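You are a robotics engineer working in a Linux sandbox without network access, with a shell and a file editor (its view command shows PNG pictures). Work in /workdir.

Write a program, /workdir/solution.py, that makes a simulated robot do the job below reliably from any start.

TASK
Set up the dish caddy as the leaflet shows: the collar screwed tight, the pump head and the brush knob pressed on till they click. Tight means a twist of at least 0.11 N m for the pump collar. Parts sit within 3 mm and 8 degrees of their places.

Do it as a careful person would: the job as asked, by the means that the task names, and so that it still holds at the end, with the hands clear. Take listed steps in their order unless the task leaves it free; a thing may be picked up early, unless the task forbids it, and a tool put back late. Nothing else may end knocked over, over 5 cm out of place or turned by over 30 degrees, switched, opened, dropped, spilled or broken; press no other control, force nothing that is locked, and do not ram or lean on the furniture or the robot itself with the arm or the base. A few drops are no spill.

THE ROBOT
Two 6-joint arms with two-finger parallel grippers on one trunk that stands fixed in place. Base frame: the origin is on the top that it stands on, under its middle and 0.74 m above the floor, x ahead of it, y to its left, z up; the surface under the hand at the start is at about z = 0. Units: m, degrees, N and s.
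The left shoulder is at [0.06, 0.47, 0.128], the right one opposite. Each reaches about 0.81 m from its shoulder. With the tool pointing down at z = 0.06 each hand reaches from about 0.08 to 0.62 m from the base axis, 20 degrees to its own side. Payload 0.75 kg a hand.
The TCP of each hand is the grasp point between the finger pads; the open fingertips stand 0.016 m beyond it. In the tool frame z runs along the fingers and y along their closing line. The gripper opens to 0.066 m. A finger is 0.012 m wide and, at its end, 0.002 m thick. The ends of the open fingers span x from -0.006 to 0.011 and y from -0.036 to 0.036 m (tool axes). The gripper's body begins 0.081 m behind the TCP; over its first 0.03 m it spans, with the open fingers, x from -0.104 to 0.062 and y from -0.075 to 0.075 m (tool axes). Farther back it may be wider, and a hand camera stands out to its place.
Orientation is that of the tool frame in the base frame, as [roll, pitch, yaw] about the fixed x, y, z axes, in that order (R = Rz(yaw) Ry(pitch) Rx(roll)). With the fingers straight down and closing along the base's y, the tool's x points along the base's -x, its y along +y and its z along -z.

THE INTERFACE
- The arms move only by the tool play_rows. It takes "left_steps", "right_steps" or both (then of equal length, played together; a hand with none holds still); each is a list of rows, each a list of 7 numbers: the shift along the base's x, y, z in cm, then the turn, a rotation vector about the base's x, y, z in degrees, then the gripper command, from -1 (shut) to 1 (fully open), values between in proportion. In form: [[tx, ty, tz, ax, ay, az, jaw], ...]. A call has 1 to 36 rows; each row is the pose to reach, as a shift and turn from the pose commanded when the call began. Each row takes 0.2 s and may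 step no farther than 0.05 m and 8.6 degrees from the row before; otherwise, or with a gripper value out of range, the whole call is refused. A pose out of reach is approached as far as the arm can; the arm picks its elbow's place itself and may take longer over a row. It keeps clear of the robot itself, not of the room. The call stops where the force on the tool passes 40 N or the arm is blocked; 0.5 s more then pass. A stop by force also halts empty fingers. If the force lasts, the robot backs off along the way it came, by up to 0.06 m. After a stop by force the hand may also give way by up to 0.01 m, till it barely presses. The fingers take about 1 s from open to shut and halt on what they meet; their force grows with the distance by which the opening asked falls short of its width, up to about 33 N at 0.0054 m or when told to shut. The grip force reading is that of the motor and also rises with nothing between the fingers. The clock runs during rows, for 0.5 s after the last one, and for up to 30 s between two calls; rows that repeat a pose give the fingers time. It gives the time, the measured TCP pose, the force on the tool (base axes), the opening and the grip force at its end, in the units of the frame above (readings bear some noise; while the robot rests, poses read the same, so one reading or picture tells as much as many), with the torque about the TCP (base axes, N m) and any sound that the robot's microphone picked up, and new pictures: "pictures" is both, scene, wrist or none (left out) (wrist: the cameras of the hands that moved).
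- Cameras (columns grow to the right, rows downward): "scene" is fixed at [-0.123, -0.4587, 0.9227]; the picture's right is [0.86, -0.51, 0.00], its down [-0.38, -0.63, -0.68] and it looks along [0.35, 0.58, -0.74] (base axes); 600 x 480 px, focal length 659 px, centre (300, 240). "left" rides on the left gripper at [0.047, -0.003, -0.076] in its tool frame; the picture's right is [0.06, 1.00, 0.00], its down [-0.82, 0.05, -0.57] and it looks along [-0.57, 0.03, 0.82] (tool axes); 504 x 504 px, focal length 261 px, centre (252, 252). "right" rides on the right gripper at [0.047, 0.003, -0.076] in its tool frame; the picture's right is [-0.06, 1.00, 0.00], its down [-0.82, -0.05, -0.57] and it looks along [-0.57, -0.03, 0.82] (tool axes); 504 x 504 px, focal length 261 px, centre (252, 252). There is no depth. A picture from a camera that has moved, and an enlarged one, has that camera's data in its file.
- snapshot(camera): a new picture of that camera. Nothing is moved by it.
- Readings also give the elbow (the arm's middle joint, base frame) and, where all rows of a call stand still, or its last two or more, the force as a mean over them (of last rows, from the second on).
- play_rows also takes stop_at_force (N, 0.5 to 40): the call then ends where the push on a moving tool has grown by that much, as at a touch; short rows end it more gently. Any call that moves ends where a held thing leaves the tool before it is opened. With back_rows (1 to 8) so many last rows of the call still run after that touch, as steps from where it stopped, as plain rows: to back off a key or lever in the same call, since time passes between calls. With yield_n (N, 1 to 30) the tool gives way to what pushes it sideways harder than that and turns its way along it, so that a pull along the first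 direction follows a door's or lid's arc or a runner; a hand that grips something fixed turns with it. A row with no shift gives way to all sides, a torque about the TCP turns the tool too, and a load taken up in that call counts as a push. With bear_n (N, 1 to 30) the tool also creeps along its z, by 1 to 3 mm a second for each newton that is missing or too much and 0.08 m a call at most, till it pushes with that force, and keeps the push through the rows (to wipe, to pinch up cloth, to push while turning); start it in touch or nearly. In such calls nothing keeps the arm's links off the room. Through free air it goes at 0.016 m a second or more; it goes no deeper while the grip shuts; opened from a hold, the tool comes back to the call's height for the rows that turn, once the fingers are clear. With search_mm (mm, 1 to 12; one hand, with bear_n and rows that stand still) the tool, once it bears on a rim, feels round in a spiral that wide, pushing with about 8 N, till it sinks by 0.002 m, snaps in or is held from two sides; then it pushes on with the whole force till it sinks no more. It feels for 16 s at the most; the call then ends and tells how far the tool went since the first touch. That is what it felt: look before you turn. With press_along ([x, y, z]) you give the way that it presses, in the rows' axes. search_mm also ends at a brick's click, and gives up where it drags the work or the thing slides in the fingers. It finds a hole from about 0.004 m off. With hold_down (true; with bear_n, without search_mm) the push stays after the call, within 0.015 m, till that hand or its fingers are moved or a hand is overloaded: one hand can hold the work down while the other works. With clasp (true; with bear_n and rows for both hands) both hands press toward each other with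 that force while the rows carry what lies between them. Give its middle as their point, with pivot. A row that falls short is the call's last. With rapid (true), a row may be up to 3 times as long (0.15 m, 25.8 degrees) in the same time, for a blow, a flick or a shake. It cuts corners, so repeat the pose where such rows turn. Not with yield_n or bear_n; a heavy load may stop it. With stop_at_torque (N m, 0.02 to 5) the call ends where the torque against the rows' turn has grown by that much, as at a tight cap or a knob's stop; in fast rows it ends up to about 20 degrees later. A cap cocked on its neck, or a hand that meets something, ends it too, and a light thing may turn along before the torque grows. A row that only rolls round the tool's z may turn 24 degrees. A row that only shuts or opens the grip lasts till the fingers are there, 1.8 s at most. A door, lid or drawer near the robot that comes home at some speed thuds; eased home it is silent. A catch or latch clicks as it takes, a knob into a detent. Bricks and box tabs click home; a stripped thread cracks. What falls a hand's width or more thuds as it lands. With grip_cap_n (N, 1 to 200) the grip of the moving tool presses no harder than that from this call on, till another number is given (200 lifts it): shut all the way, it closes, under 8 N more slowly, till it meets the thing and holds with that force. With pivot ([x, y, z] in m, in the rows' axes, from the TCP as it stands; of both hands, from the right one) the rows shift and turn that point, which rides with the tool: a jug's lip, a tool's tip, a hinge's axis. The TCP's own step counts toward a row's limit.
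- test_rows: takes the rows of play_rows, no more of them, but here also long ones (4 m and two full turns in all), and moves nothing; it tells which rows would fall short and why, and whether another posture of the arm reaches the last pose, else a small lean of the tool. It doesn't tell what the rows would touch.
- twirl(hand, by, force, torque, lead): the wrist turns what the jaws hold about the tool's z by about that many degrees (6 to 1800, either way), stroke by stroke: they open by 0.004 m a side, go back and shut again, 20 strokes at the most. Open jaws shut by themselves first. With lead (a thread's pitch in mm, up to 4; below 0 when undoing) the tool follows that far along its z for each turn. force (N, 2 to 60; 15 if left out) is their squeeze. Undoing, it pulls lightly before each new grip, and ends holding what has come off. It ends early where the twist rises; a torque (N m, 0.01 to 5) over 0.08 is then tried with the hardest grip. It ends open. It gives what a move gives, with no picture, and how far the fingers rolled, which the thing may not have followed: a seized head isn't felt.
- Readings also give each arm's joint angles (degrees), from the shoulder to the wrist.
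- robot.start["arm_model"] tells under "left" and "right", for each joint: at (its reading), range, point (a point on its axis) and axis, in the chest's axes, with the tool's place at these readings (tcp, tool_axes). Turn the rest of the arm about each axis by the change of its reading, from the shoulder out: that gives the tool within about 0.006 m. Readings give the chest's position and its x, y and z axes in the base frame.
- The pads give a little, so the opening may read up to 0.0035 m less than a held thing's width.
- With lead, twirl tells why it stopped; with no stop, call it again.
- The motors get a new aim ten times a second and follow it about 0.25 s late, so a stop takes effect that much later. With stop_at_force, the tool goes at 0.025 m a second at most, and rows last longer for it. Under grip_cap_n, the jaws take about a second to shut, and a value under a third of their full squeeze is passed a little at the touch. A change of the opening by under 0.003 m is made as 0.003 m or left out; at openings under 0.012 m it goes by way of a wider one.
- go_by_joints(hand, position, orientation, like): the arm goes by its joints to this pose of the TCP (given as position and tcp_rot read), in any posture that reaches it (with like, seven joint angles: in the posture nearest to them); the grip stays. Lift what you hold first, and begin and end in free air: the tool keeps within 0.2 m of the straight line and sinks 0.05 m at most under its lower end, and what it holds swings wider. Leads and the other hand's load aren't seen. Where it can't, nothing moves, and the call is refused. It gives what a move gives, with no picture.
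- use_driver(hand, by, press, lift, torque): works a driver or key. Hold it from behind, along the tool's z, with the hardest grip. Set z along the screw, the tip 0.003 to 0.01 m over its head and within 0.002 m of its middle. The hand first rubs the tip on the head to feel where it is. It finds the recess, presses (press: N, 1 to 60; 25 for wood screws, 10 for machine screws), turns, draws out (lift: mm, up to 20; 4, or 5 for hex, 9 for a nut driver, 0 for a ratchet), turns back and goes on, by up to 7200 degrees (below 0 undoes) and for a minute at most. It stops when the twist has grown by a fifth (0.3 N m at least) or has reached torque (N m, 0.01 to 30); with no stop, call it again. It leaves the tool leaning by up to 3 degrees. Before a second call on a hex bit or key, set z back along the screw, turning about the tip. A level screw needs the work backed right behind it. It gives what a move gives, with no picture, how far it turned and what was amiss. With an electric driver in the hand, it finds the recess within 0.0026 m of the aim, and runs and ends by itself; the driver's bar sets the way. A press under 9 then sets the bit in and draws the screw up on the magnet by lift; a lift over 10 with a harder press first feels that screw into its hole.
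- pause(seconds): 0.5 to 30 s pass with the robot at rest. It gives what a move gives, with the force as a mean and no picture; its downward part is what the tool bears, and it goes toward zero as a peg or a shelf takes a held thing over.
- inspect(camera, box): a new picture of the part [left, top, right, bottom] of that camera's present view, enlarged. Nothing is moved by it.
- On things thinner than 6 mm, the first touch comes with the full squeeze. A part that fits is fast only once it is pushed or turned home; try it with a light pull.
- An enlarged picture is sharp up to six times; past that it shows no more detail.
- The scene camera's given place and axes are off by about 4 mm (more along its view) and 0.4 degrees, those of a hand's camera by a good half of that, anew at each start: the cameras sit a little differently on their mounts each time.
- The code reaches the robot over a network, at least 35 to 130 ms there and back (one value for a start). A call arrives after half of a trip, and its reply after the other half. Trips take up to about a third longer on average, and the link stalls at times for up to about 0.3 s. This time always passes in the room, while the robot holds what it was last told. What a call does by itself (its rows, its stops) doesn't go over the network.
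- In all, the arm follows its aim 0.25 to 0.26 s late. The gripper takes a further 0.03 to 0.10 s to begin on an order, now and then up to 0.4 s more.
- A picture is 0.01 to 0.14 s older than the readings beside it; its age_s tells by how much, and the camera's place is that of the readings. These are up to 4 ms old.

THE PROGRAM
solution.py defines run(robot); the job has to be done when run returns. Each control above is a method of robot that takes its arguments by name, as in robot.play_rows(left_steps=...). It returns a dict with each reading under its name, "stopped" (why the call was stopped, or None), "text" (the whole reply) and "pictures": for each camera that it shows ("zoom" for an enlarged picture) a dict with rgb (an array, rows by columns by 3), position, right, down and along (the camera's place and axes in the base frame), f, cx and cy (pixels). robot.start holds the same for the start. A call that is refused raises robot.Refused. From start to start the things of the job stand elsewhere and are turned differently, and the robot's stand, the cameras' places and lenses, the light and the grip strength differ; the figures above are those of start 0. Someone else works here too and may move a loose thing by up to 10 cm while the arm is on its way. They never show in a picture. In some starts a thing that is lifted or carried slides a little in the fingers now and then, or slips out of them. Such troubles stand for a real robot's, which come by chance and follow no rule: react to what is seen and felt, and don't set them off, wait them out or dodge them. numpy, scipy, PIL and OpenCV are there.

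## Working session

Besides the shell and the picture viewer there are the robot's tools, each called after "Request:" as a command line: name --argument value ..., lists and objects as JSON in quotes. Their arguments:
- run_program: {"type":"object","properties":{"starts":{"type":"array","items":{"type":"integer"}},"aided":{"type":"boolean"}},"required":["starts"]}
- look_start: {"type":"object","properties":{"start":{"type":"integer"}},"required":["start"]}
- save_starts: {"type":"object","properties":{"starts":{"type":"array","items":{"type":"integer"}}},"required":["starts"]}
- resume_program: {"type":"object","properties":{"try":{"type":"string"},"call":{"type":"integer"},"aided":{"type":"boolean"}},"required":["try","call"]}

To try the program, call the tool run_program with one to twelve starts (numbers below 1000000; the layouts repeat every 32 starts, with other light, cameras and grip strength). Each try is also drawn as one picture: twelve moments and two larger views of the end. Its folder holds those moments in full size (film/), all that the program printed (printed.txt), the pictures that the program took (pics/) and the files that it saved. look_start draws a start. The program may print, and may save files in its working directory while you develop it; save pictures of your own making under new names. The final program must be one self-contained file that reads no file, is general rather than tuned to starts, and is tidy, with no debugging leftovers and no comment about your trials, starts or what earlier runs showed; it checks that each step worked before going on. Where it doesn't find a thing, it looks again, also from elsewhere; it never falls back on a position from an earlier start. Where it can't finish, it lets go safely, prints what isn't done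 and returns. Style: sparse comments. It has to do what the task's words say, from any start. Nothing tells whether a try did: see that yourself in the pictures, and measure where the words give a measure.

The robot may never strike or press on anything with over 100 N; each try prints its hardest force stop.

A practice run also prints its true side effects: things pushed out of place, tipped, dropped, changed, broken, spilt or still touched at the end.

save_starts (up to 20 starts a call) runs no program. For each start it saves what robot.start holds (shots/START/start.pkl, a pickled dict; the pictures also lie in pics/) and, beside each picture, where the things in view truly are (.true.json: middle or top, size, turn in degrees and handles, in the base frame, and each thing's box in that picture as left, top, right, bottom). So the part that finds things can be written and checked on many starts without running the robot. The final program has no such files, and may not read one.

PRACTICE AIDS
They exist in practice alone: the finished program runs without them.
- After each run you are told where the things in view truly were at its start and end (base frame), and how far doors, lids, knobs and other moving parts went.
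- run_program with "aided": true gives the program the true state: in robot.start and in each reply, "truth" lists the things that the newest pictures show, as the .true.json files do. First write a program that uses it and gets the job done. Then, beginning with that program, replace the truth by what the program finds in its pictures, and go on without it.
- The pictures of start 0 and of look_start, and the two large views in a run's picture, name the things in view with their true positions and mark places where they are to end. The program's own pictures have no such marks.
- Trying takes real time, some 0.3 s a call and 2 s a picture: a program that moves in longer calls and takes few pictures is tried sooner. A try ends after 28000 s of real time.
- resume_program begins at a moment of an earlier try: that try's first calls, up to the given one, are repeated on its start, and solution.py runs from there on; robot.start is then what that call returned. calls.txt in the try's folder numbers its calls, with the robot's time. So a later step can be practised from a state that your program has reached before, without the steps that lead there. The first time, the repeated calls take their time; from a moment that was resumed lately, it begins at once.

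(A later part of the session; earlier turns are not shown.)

```bash
cd /workdir && cat src/h_job.py
```

```text
from g_scene import *  #dev


# --------------------------------------------------------------------- job

class Step:
    """One step of the leaflet; lengths in mm.

    The part goes to seat (x, z) on its base and passes a rim at each of the heights in gates;
    below the height inside it is safe to let go. It is gripped across width with the
    fingertips at height tip, at one of yaws and within leans, and the grip may read less by give.
    A loose part has room to lie off centre on its seat.
    """

    def __init__(self, name, base, seat, gates, inside, tip, width, force,
                 yaws=range(0, 360, 15), leans=(-36, 36), give=4, clicks=False, loose=False, part=None):
        self.name, self.part = name, part or PARTS[name]
        self.base, self.seat = base, pose((seat[0] * MM, 0, seat[1] * MM))
        self.gates, self.inside = np.array(gates) * MM, inside * MM
        self.tip, self.width, self.give, self.force = tip * MM, width * MM, give * MM, force
        self.yaws, self.leans = np.array(yaws) * DEG, np.arange(leans[0], leans[1] + 1, 6) * DEG
        self.clicks, self.loose = clicks, loose
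        self.wide, self.narrow, self.ajar = np.minimum(self.width + np.array([24, 9, 7]) * MM, OPEN)
        self.hover = self.part.shape.height - self.tip + 0.03

    def for_fallen(self, part):
        return Step(self.name, None, (0, 0), [], 0, part.middle - 8, part.width, self.force,
                    (0, 180) if part.symmetry else range(0, 360, 15), (-54, 54), self.give / MM, part=part)


STEPS = (
    Step("bottle", "caddy", (-64, 6), [28], 10, 50, 50, 33, (0, 90, 180, 270)),
    Step("pump", "bottle", (0, 13), [90], 8, 95, 12, 25, leans=(-24, 24)),
    Step("collar", "pump", (0, 86), [34, 10], 4, 3, 32.5, 25, leans=(-18, 18)),
    Step("head", "pump", (0, 110.5), [10], 7.5, 3, 21, 60, (70, 90, 110, 250, 270, 290), (-18, 18), clicks=True),
    Step("cup", "caddy", (4, 20), [14], 6, 16, 54, 15, leans=(-24, 24)),
    Step("brush", "cup", (0, 3), [23], 10, 25, 44, 20, leans=(-24, 24), loose=True),
    Step("knob", "brush", (0, 36.5), [9], 6, 5, 34, 60, leans=(-18, 18), clicks=True),
    Step("basket", "caddy", (68, 6), [28], 12, 32, 38, 15, (90, 270)),
    Step("sponge", "basket", (0, 3), [43], 15, 52, 28, 6, (90, 270), (-12, 30), give=20, loose=True),
)
STEP_OF = {step.name: step for step in STEPS}
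PLAIN = "bottle", "collar", "cup", "basket"  # these show plainly on their seats
LEANS = np.arange(-54, 55, 6) * DEG
NUDGES = np.array([(0, 0), (0, 0), (1.3, 0), (-1.3, 0), (0, 1.3), (0, -1.3), (2.5, 0), (-2.5, 0)]) * MM
PITCH, THREAD = 3.3 * MM, 730 * DEG
FIRM, TIGHT = 0.17, 0.27  # readings in N m, which include the wrist's own friction
EASY, ATTEMPTS = 3.5, 7


def on_seat(seat, T):
    """The seat's pose, turned about its axis as T is."""
    return seat @ pose(yaw=yaw_of(inv(seat) @ T))


def family_mark(marks, root):
    """How well a thing showed, going by the better half of itself and all that it carries."""
    found = sorted(mark for thing, mark in marks.items() if root in thing.chain()) or [0.0]
    return np.mean(found[len(found) // 2:])


def around(T):
    """Poses to start a fit from, since a rim's inner edge may be taken for its outer one."""
    return [T @ pose((x * MM, y * MM, 0)) for x in (0, -2, 2) for y in (0, -2, 2)]


def spun(thing, T, most=25):
    """The poses that a part may have rolled to unseen: the head's body is round, but its spout isn't."""
    spins = sorted(range(-most, most + 1, 5), key=abs) if thing.name == "head" else (0,)
    return [T @ pose(yaw=spin * DEG) for spin in spins]


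def slides(hand, xs, drops, swings):
    """Shifts in mm and swings in degrees that a part can make between the fingers."""
    down = unit(-hand.world()[2, :3] * (1, 0, 1))
    return np.array([pose(PAD + (down * drop + (x, 0, 0)) * MM, turn((0, swing * DEG, 0))) @ pose(-PAD)
                     for x, drop, swing in itertools.product(xs, drops, swings)])


class Seat(Frame):
    """Where a part is to go, on a base or on the table, and how it is to be tipped on the way."""

    def __init__(self, T, base=None, gates=(0.0,), inside=0.0035, tipped=np.eye(4)):
        super().__init__(T, base)
        self.gates, self.inside, self.tipped = gates, inside, tipped


class Plan:
    """A grasp in the part's frame, and the opening and the turn of the part on its seat that go with it."""

    def __init__(self, cost, at_seat, grasp, opening, spin):
        self.cost, self.at_seat, self.grasp, self.opening, self.spin = cost, at_seat, grasp, opening, spin


class Job(Scene):

    def __init__(self, robot):
        super().__init__(robot)
        self.done, self.mishaps, self.turned = [], [], 0.0

    def seat(self, step):
        base, T = self.things[step.base], step.seat
        if step.name == "head":
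            T = T @ pose(yaw=yaw_of(self.things["caddy"].world()) - yaw_of(base.world()))
        return Seat(T, base, step.gates, step.inside)

    def lift_for(self, thing):
        if not thing.parent:
            return 0.015
        return thing.parent.world()[2, 3] + thing.parent.shape.height - thing.world()[2, 3] + 0.008

    def aversion(self, poses):
        """A cost on tool poses like those in which something has gone wrong."""
        return sum(2 * np.exp(-np.sum(((poses - T) * (3, 3, 3, 15)) ** 2, axis=(1, 2))) for T in self.mishaps)

    def plan(self, arm, step, seat):
        thing, obstacles = self.things[step.name], self.obstacles(self.things[step.name])
        leans = step.leans if seat.parent else LEANS
        grasps = np.array([grasp_pose(step.tip, yaw, lean) for yaw in step.yaws for lean in leans])
        taking, giving = thing.world() @ grasps, seat.world() @ seat.tipped @ grasps
        openings = step.wide, step.narrow
        takes = np.array([posture_costs(arm, [(back(taking, share * step.hover), opening) for share in (0, 0.5, 1)]
                                        + [(up(taking, self.lift_for(thing)), step.width)], obstacles)
                          for opening in openings]) + [[0], [1.5]]
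        give = posture_costs(arm, [(giving, step.ajar), (back(giving, step.hover), step.ajar),
                                   (up(giving, seat.gates[0] + 0.026), step.width)], obstacles)
        shape = len(step.yaws), len(leans)
        take, give = takes.min(axis=0) + self.aversion(taking), give + self.aversion(giving)
        cost = take.reshape(shape)[:, None] + give.reshape(shape) + ((leans - leans.mean()) / (24 * DEG)) ** 2
        turns = step.yaws[:, None] - step.yaws
        if thing.part.symmetry:
            cost[np.abs(wrap(turns, 2 * np.pi / thing.part.symmetry)) > DEG] = np.inf
        i, j, k = np.unravel_index(cost.argmin(), cost.shape)
        best = i * shape[1] + k
        plan = Plan(cost.min(), give.min(), grasps[best], openings[takes[:, best].argmin()], -turns[i, j])
        plan.info = np.round([cost.min(), step.yaws[i] / DEG, step.yaws[j] / DEG, leans[k] / DEG], 1)  #dev
        return plan

    def spots(self, arm, thing, part):
        """Places on the table with room for the part, that this arm and the left one reach well."""
        cells = grid((0.26, 0.22), (0.14, 0.26), 0.02, 0.0).reshape(-1, 3)
        room = np.min([other.shape.distance(apply(inv(other.world()), cells + (0, 0, 0.01)))
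                       for other in self.obstacles(thing)], axis=0) - part.shape.radius
        reaches = np.array([np.hypot(*(cells - each.shoulder)[:, :2].T) for each in (arm, self.left)])
        cost = (np.linalg.norm(cells - thing.world()[:3, 3], axis=1) - 3 * room.clip(max=0.06)
                + 4 * (reaches - 0.48).clip(0).sum(axis=0) + 4 * (0.25 - reaches[1]).clip(0))
        cost[room < 0.02], spots = np.inf, []
        while len(spots) < 4 and np.isfinite(cost.min()):
            cell = cells[cost.argmin()]
            cost[np.linalg.norm(cells - cell, axis=1) < 0.06] = np.inf
            spots.append(cell)
        return spots

    def rests(self, arm, thing, part, symmetry, tipped=np.eye(4)):
        """Seats where the part may wait: on the table, or for the pump in its holder."""
        yaws = np.arange(0, 360 / symmetry if symmetry else 1, 45) * DEG
        if part is PARTS["pump"]:
            return [Seat(IN_HOLDER @ pose(yaw=yaw), self.things["holder"], [0.038], tipped=tipped) for yaw in yaws]
        return [Seat(pose(spot, yaw=np.arctan2(*(spot - self.left.shoulder)[1::-1]) + yaw), tipped=tipped)
                for spot in self.spots(arm, thing, part) for yaw in yaws]

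    def relays(self, step, goal):
        """Ways to set the part down in a better place first, each as (cost, arm, seat)."""
        thing = self.things[step.name]
        for arm in self.arms:
            for seat in self.rests(arm, thing, thing.part, thing.part.symmetry):
                first = self.plan(arm, step, seat)
                if np.isfinite(first.cost):
                    place, thing.T = thing.T, seat.T @ pose(yaw=first.spin)
                    second = self.plan(self.left, step, goal)
                    thing.T = place
                    yield first.cost / 2 + second.cost + (2 if arm is self.right else 1), arm, seat

    def bring_nearer(self, step, goal):
        thing, direct = self.things[step.name], self.plan(self.left, step, goal)
        if direct.cost < EASY or thing.parent:
            return
        cost, arm, seat = min(self.relays(step, goal), key=lambda relay: relay[0], default=(np.inf, None, None))
        dev_note("relay?", direct.cost, cost, arm and arm.side, seat and seat.T[:2, 3] / MM)  #dev
        if cost >= direct.cost:
            return
        if arm is self.right:
            self.park(self.left)
            self.prepare(arm, thing)
        self.put(arm, seat, self.pick(arm, step, seat))
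        self.release(arm, seat)
        if arm is self.right:
            self.park(arm)

    def prepare(self, arm, thing):
        """Calibrate the second arm on the thing that it is to fetch."""
        if arm.mount is None:
            self.measure_mount(arm)
        arm.error = np.zeros(18)
        self.gauge(arm, self.views_round(arm, thing), thing)

    def sight(self, arm, thing):
        """Look at a thing, and at what it stands on; returns whether that is still where it was."""
        view, marks = self.look(arm)
        root = thing.chain()[-1]
        mark, was, hand = family_mark(marks, root), root.T, arm.hand.T
        if mark > CERTAIN:
            return view, True
        arm.hand.T, reach = np.eye(4), 0.025 if mark > CONVINCING + 0.1 else 0.12
        if self.identify([root.part], [view], was[:2, 3], (reach, reach)):
            self.refit(view, root, around(root.T), ON_TABLE)
            if family_mark(self.fit(arm, view), root) > max(mark, CONVINCING):
                return view, np.linalg.norm(root.T[:3, 3] - was[:3, 3]) < 0.012
        root.T, arm.hand.T = was, hand
        if mark > CONVINCING:
            return view, family_mark(self.fit(arm, view), root) > CONVINCING
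        self.search_for(root.name)
        return view, False

    def search_for(self, name):
        self.park(self.right)
        self.find(name)

    def take_hold(self, arm, step, seat):
        thing = self.things[step.name]
        for _ in range(3):
            plan = self.plan(arm, step, seat)
            dev_note("plan", step.name, plan.info)  #dev
            if not np.isfinite(plan.cost):
                self.cut_margin()
                self.search_for(thing.chain()[-1].name)
                raise Trouble("there is no way to grip it")
            arm.opening = plan.opening
            self.go(arm, back(thing.world() @ plan.grasp, step.hover), 0.08)
            if self.sight(arm, thing)[1]:
                break
            if arm is self.right or thing.part is not step.part:
                raise Trouble("it has been moved")
        else:
            raise Trouble("it doesn't show clearly")
        target = thing.world() @ plan.grasp
        arm.move(back(target, step.hover - 0.02), within=1.5 * MM)
        arm.move(target, within=MM)
        self.close(arm, step)
        thing.attach(arm.hand)
        arm.held, arm.hold = thing, step
        thing.grip(pose((0, -self.grip_offset(thing, plan), 0)) @ thing.T, PAD)
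        self.look(arm)
        dev_note("in hand", untwist(plan.grasp @ thing.T) / spread(1, 1, 1, 1))  #dev
        return plan.spin

    def pick(self, arm, step, seat):
        lift = self.lift_for(self.things[step.name])
        spin = self.take_hold(arm, step, seat)
        arm.retreat(up(arm.hand.world(), lift))
        return spin

    @staticmethod
    def close(arm, step):
        arm.relax()
        arm.grip(0, grip_cap_n=step.force)
        arm.grip(0)
        dev_note("gripped", arm.width / MM, arm.reply[arm.side + "_grasp_force"])  #dev
        if not -step.give < arm.width - step.width < 0.003:
            raise Trouble("the grip missed it")

    @staticmethod
    def grip_offset(thing, plan):
        """How far the gripped point was off the middle between the fingers."""
        return apply(thing.T, apply(plan.grasp, PAD))[1]

    def check_spin(self, thing, view):
        if thing.name == "head":
            was = thing.T
            self.refit(view, thing, spun(thing, was), IN_HAND)
            T = on_seat(was, thing.T)
            thing.grip(on_seat(thing.home, T), PAD)
            thing.T = T
            dev_note("spin", yaw_of(inv(was) @ T) / DEG)  #dev

    def likely_slides(self, arm, view, floor):
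        """The few poses that fit best, out of all that the held part may have slid to above that level."""
        thing, was, found, field = arm.held, arm.held.T, [], edge_field(view)
        nearby = slides(arm.hand, np.arange(-4.5, 5, 1.5), np.arange(-2.4, 3, 1.2), range(-5, 6, 2))
        for T in slides(arm.hand, [0], range(-12, 37, 6), range(-36, 37, 12)) @ was:
            thing.T = T
            if thing.world()[2, 3] > floor - 0.004:
                edges = visible_edges(view, thing, self.things.values())
                scores = outline_scores(view, field, edges, arm.hand.world() @ nearby @ T)
                found.append((scores.max(), nearby[scores.argmax()] @ T))
        thing.T = was
        return [T for _, T in sorted(found, key=lambda entry: -entry[0])[:8]]

    def check_slide(self, arm, view, seat):
        """Find the held part again, wherever it has slid to between the fingers."""
        self.check_spin(arm.held, view)
        thing, was = arm.held, arm.held.T
        starts = self.likely_slides(arm, view, seat.world()[2, 3])
        doubt = 0.2 if thing.shape.height < 0.02 else 0.08
        fits = [(self.refit(view, thing, [was], IN_HAND) + doubt, thing.home)]
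        for _ in range(2):
            for start in starts:
                mark = self.refit(view, thing, [start], SLIDING)
                fits.append((mark * (mark > CONVINCING - 0.1), thing.T))
            mark, T = max(fits, key=lambda fit: fit[0])
            starts = slides(arm.hand, (-1.5, 0, 1.5), (-3, 0, 3), (-5, 0, 5)) @ T if mark < 0.8 else []
< truncated lines 302-399 >
...sture_costs(arm, [(poses, 0.0), (up(poses, 0.03), 0.0)], self.obstacles(thing))
        arm.opening = 0.03
        self.go(arm, up(poses[cost.argmin()], 0.03), 0.03)
        if not self.sight(arm, thing)[1]:
            raise Trouble("the caddy has been moved")
        target = thing.world() @ grasps[cost.argmin()]
        arm.grip(0.002, grip_cap_n=200)
        arm.move(up(target, 0.005), within=0.8 * MM)
        self.press(arm, target, 0.018)
        arm.retreat(up(target, 0.04))
        arm.grip(0.03)

    def release(self, arm, seat):
        thing, gripped = arm.held, apply(inv(arm.held.home), PAD)
        arm.relax()
        thing.attach(seat.parent)
        thing.T = on_seat(seat.T, thing.T) if seat.parent else levelled(thing.T)
        arm.held = None
        self.withdraw(arm, arm.hold, gripped)

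    def withdraw(self, arm, step, gripped):
        """Open as wide as there is room for, and draw back with the gripped point midway between the fingers."""
        thing, here = self.things[step.name], arm.hand.world()
        openings = np.linspace(step.ajar, min(step.width + 0.032, OPEN), 7)
        gaps = np.array([clearance(np.array([here, back(here, step.hover / 2)]), opening,
                                   self.obstacles(thing)).min() for opening in openings])
        arm.grip(openings[gaps >= min(gaps[0] - 0.5 * MM, 0.003)].max(), grip_cap_n=200)
        aside = apply(inv(arm.hand.world()) @ thing.world(), gripped)[1]
        dev_note("opened", arm.width / MM, "aside", aside / MM)  #dev
        centred = arm.hand.world() @ pose((0, aside, 0))
        if abs(aside) > 0.25 * (arm.opening - step.width):
            arm.retreat(centred)
        arm.retreat(back(centred, step.hover))

    def centre(self, arm, step):
        """Bring the held part, with a loose one that it is fixed on, to the middle of its seat."""
        base = self.things[step.base]
        base.T = base.home = on_seat(STEP_OF[base.name].seat, base.T)
        seat = Seat(base.T @ self.seat(step).T, base.parent)
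        self.line_up(arm, seat, max(self.height_over(arm, seat), 0.5 * MM), (0, 0))

    @staticmethod
    def is_loose(thing):
        return thing.name in STEP_OF and STEP_OF[thing.name].loose

    def settle(self, view, thing, spin=25):
        """Fit a part within the play that its seat gives it; returns its mark."""
        if not self.is_loose(thing):
            return self.refit(view, thing, spun(thing, thing.home, spin), spread(0.5, 0.3, 0.7, 1.5))
        middle = on_seat(STEP_OF[thing.name].seat, thing.home)
        mark = self.refit(view, thing, around(middle), spread(1.2, 0.3, 0.5, 2))
        thing.home = up(levelled(thing.T), middle[2, 3])
        return mark

    def sits(self, arm, thing, home):
        """Whether a new picture shows the thing down on its seat rather than above it."""
        thing.T = thing.home = home
        view = self.look(arm)[0]
        if self.is_loose(thing.parent):
            self.settle(view, thing.parent)
        raised = self.refit(view, thing, [up(home, z * MM) for z in (5, 10, 16, 28)], spread(0.4, 1.5, 0.8, 1.5))
        higher = thing.T
        seated = self.settle(view, thing)
        dev_note("sits?", thing.name, round(100 * seated), round(100 * raised), round((higher - home)[2, 3] / MM), untwist(inv(home) @ thing.T) / spread(1, 1, 1, 1))  #dev
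        if (higher - home)[2, 3] < 0.0045:
            seated = max(seated, raised)
        if arm.clicked or seated > max(CONVINCING + (0.1 if thing.name in PLAIN else -0.05), raised - 0.15):
            thing.T = thing.home = on_seat(thing.home, thing.T)
            return True
        thing.T, thing.home = higher if raised > CONVINCING else home, None
        return False

    def confirm(self, arm, thing, home):
        if self.sits(arm, thing, home):
            return
        height = max(0.17, (thing.parent.world() @ home)[2, 3] + 0.1)
        for roll in (-90, 90):
            self.go(arm, self.overhead(arm, thing.parent.world()[:3, 3], height, roll))
            if self.sits(arm, thing, home):
                return
        raise Trouble("it doesn't sit right")

    def wrench(self, arm, roll, sink=0.0):
        """The tool pose that grips the collar with the wrist rolled to that angle."""
        place = (self.things["pump"].world() @ STEP_OF["collar"].seat)[:3, 3]
        T = pose(place - (0, 0, sink)) @ grasp_pose(-0.003, 0, 0, PAD * (0, 1, 1))
        return T @ pose(yaw=roll - arm.joints(T @ inv(arm.hand.T))[5])

    def roll(self, arm, end, sink=0.0):
        rolls = np.linspace(arm.q[5], end, int(abs(end - arm.q[5]) / (6 * DEG)) + 2)[1:]
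        arm.follow([arm.joints(self.wrench(arm, roll, sink) @ inv(arm.hand.T)) for roll in rolls])

    def sweep(self, arm, opening):
        """The longest run of wrist angles that is free round the collar."""
        rolls = np.arange(-156, 157, 12) * DEG
        poses = np.array([self.wrench(arm, roll) for roll in rolls])
        clear = clearance(poses, opening, self.obstacles(self.things["collar"], self.things["pump"])) > 0.003
        runs, _ = ndimage.label(clear & arm.allows(arm.joints(poses)))
        rolls = rolls[runs == np.bincount(runs, runs > 0).argmax()]
        if len(rolls) < 4 or not runs.any():
            raise Trouble("there is no room to turn it")
        return rolls[0], rolls[-1]

    def stroke(self, arm, first, last):
        """Turn the gripped collar on, in small steps near the thread's end; returns whether it is tight."""
        roll, firm = first, 0
        while roll < last or firm:
            by = 3 * DEG if firm else 6 * DEG if self.turned > THREAD - 75 * DEG else 24 * DEG
            roll, self.turned = roll + by, self.turned + by
            self.roll(arm, roll, MM + PITCH * (roll - first) / (2 * np.pi))
            dev_note("turn", round(self.turned / DEG), round(100 * arm.torque), arm.push, arm.miss(self.wrench(arm, roll)) / MM)  #dev
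            firm = firm + 1 if arm.torque > FIRM else 0
            if arm.torque > TIGHT or firm > 3:
                return True
        return False

    def screw(self, arm, step):
        collar, opening = self.things["collar"], step.width + 0.012
        first, last = self.sweep(arm, opening)
        arm.opening = opening
        self.go(arm, back(self.wrench(arm, first), 0.05), 0.03)
        while self.turned < 2 * THREAD:
            if not self.sight(arm, collar)[1]:
                raise Trouble("the caddy has been moved")
            arm.move(self.wrench(arm, first), within=0.6 * MM)
            self.close(arm, step)
            tight = self.stroke(arm, first, last - 12 * DEG)
            arm.grip(opening, grip_cap_n=200)
            collar.T = collar.home = up(step.seat, -PITCH * min(self.turned, THREAD) / (2 * np.pi))
            if tight:
                arm.retreat(back(arm.hand.world(), 0.05))
                if self.turned < THREAD - 90 * DEG:
                    raise Trouble("the twist rises before the thread's end")
                return self.confirm(arm, collar, up(step.seat, -PITCH * THREAD / (2 * np.pi)))
            self.roll(arm, first)
        raise Trouble("it doesn't come tight")

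    def misfit(self, step):
        """How far a seated part is off its place, as a share of what is allowed."""
        thing = self.things[step.name]
        T = inv(self.things["caddy"].world()) @ thing.world()
        if step.name == "head":
            return abs(yaw_of(T)) / (8 * DEG)
        if step.loose or self.is_loose(thing.parent):
            return np.hypot(T[0, 3] - STEP_OF[thing.chain()[-2].name].seat[0, 3], T[1, 3]) / (3 * MM)
        return 0.0

    def insert(self, arm, step):
        seat = self.seat(step)
        self.bring_nearer(step, seat)
        self.put(arm, seat, self.pick(arm, step, seat))
        if step.clicks:
            self.press(arm, self.over(arm, seat, 0.0), 0.013)
        if step.loose or (arm.clicked and self.is_loose(seat.parent)):
            self.centre(arm, step)
        self.release(arm, seat)

    def landing(self, arm, step):
        """The best seat to tip a fallen part onto."""
        thing, better = self.things[step.name], step.part.better
        seats = self.rests(arm, thing, better, 1, better.shape.rest @ thing.shape.upright)
        if not seats:
            raise Trouble("there is no place to stand it up")
        plans = [self.plan(arm, step, seat) for seat in seats]
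        return seats[np.lexsort([[plan.at_seat for plan in plans], [plan.cost for plan in plans]])[0]]

    def tip_back(self, arm, thing):
        """Turn a fallen part in the air toward standing, and set it down."""
        part = thing.part
        step = STEP_OF[part.name].for_fallen(part)
        self.bring_nearer(step, self.landing(arm, step))
        seat = self.landing(arm, step)
        spin = self.pick(arm, step, seat)
        thing.part, thing.shape = part.better, part.better.shape
        thing.grip(thing.T @ pose(yaw=-spin) @ inv(seat.tipped), PAD)
        self.put(arm, seat, 0.0)
        self.release(arm, seat)

    def is_back_in_holder(self, arm, pump):
        holder = self.things["holder"]
        marks = [judge(view, Thing(PARTS["pump"], IN_HOLDER, holder), [holder])[0]
                 for view in self.views_round(arm, holder, 0.2)]
        dev_note("in holder?", np.array(marks) * 100)  #dev
        if marks and np.median(marks) > DOUBTFUL:
            pump.part = PARTS["pump"]
            pump.attach(holder)
            pump.T = pump.home = IN_HOLDER
        return pump.parent is holder

    def stand_up(self, arm, thing):
        """Find a dropped part and tip it upright; it may have lain the other way round, so check that too."""
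        for _ in range(3):
            if thing.name == "pump" and self.is_back_in_holder(arm, thing):
                return
            self.search_for(thing.name)
            self.tell_pose(thing)
            if not thing.part.better:
                return
            while thing.part.better:
                self.tip_back(arm, thing)
            thing.fall()
        raise Trouble("it doesn't stand up")

    def adjust(self, arm, step):
        thing = self.things[step.name]
        self.take_hold(arm, step, self.seat(step))
        self.centre(arm, step)
        self.release(arm, self.seat(step))
        self.confirm(arm, thing, thing.T)

    def straighten(self, arm, step, limits, afresh):
        """Adjust a seated part until its misfit is under a limit; afresh, look down on it first."""
        thing = self.things[step.name]
        for limit in limits:
            if afresh:
                self.go(arm, self.plumb(arm, thing))
                self.settle(self.look(arm)[0], thing.parent if self.is_loose(thing.parent) else thing, 180)
            dev_note("misfit", step.name, round(100 * self.misfit(step)), dev_misfit(arm, step))  #dev
            if self.misfit(step) < limit:
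                return
            self.adjust(arm, step)

    def do(self, step, adjustments):
        arm = self.left
        if step.name not in self.things:
            self.find("holder" if step.name == "pump" else step.name)
        thing = self.things[step.name]
        if thing.dropped or thing.part.better:
            self.stand_up(arm, thing)
        fastened = arm.clicked or (step.name == "collar" and self.turned > 0)
        if not fastened and (thing.home is None or thing.parent is not self.things[step.base]):
            self.insert(arm, step)
        if thing.home is None:
            self.confirm(arm, thing, thing.T)
        if step.name == "collar":
            self.screw(arm, step)
        if step.clicks and not arm.clicked:
            self.press_on_top(arm, thing)
            self.confirm(arm, thing, thing.home)
            if not arm.clicked:
                raise Trouble("it doesn't click")
        self.straighten(arm, step, (0.45, 0.55, 0.7)[:adjustments], step.name == "sponge")

    def review(self, step, adjustments):
        self.straighten(self.left, step, (0.75, 0.85)[:adjustments], True)

    def set_aside(self, arm, choice):
        thing = arm.held
        arm.retreat(up(arm.hand.world(), 0.01))
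        seats = self.rests(arm, thing, thing.part, 0)
        if not seats:
            raise Trouble("there is no place to set it down")
        seat = seats[choice % len(seats)]
        seat.T = seat.T @ pose(yaw=yaw_of(inv(seat.world()) @ thing.world()))
        self.put(arm, seat, 0.0)
        self.release(arm, seat)

    def let_go(self, arm, step):
        """Get the hand empty and clear after a trouble."""
        for choice in range(5):
            try:
                if arm.held:
                    arm.grip(0)
                if arm.has_lost_hold():
                    self.lose(arm)
                if arm.held and np.linalg.norm((arm.held.world() - self.seat(step).world())[:3, 3]) < step.inside:
                    return self.release(arm, self.seat(step))
                if arm.held and choice < 3:
                    return self.set_aside(arm, choice)
                if arm.held:
                    arm.touch_down()
                    self.lose(arm)
                if arm.opening == 0:
                    arm.grip(arm.width + 0.007, grip_cap_n=200)
                return arm.retreat(back(arm.hand.world(), 0.03))
            except Trouble as trouble:
                print(f"letting go: {trouble}")

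    @staticmethod
    def lose(arm):
        arm.held.fall()
        arm.held = None

    def carry_out(self, action, step):
        self.left.clicked = step.name in self.done
        for attempt in range(ATTEMPTS):
            try:
                self.park(self.right)
                return action(step, ATTEMPTS - 1 - attempt)
            except Trouble as trouble:
                print(f"{step.name}: {trouble}")
            for arm in self.arms:
                if not arm.parked:
                    self.mishaps.append(arm.hand.world())
                    self.let_go(arm, step)
        raise Trouble(f"the {step.name} could not be fitted")

    def work(self):
        try:
            self.survey(SURVEY)
        except Trouble as trouble:
            print(f"looking round: {trouble}")
            self.survey(SECOND_SURVEY + SURVEY)
        dev_survey(self)  #dev
        for step in STEPS:
            self.carry_out(self.do, step)
            self.done.append(step.name)
        for name in ("head", "knob"):  # these stay free to move, so later steps may have nudged them
            self.carry_out(self.review, STEP_OF[name])


def run(robot):
    robot = dev_wrap(robot)  #dev
    job = Job(robot)
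    DEV_JOB.append(job)  #dev
    try:
        job.work()
    except Trouble as trouble:
        print("Stopped:", trouble)
    for arm in job.arms:
        with contextlib.suppress(Trouble):
            job.park(arm)
    missing = [step.name for step in STEPS if step.name not in job.done or job.misfit(step) > 1]
    print("Not done: " + ", ".join(missing) if missing else "The caddy is set up.")
    dev_save(job)  #dev
```

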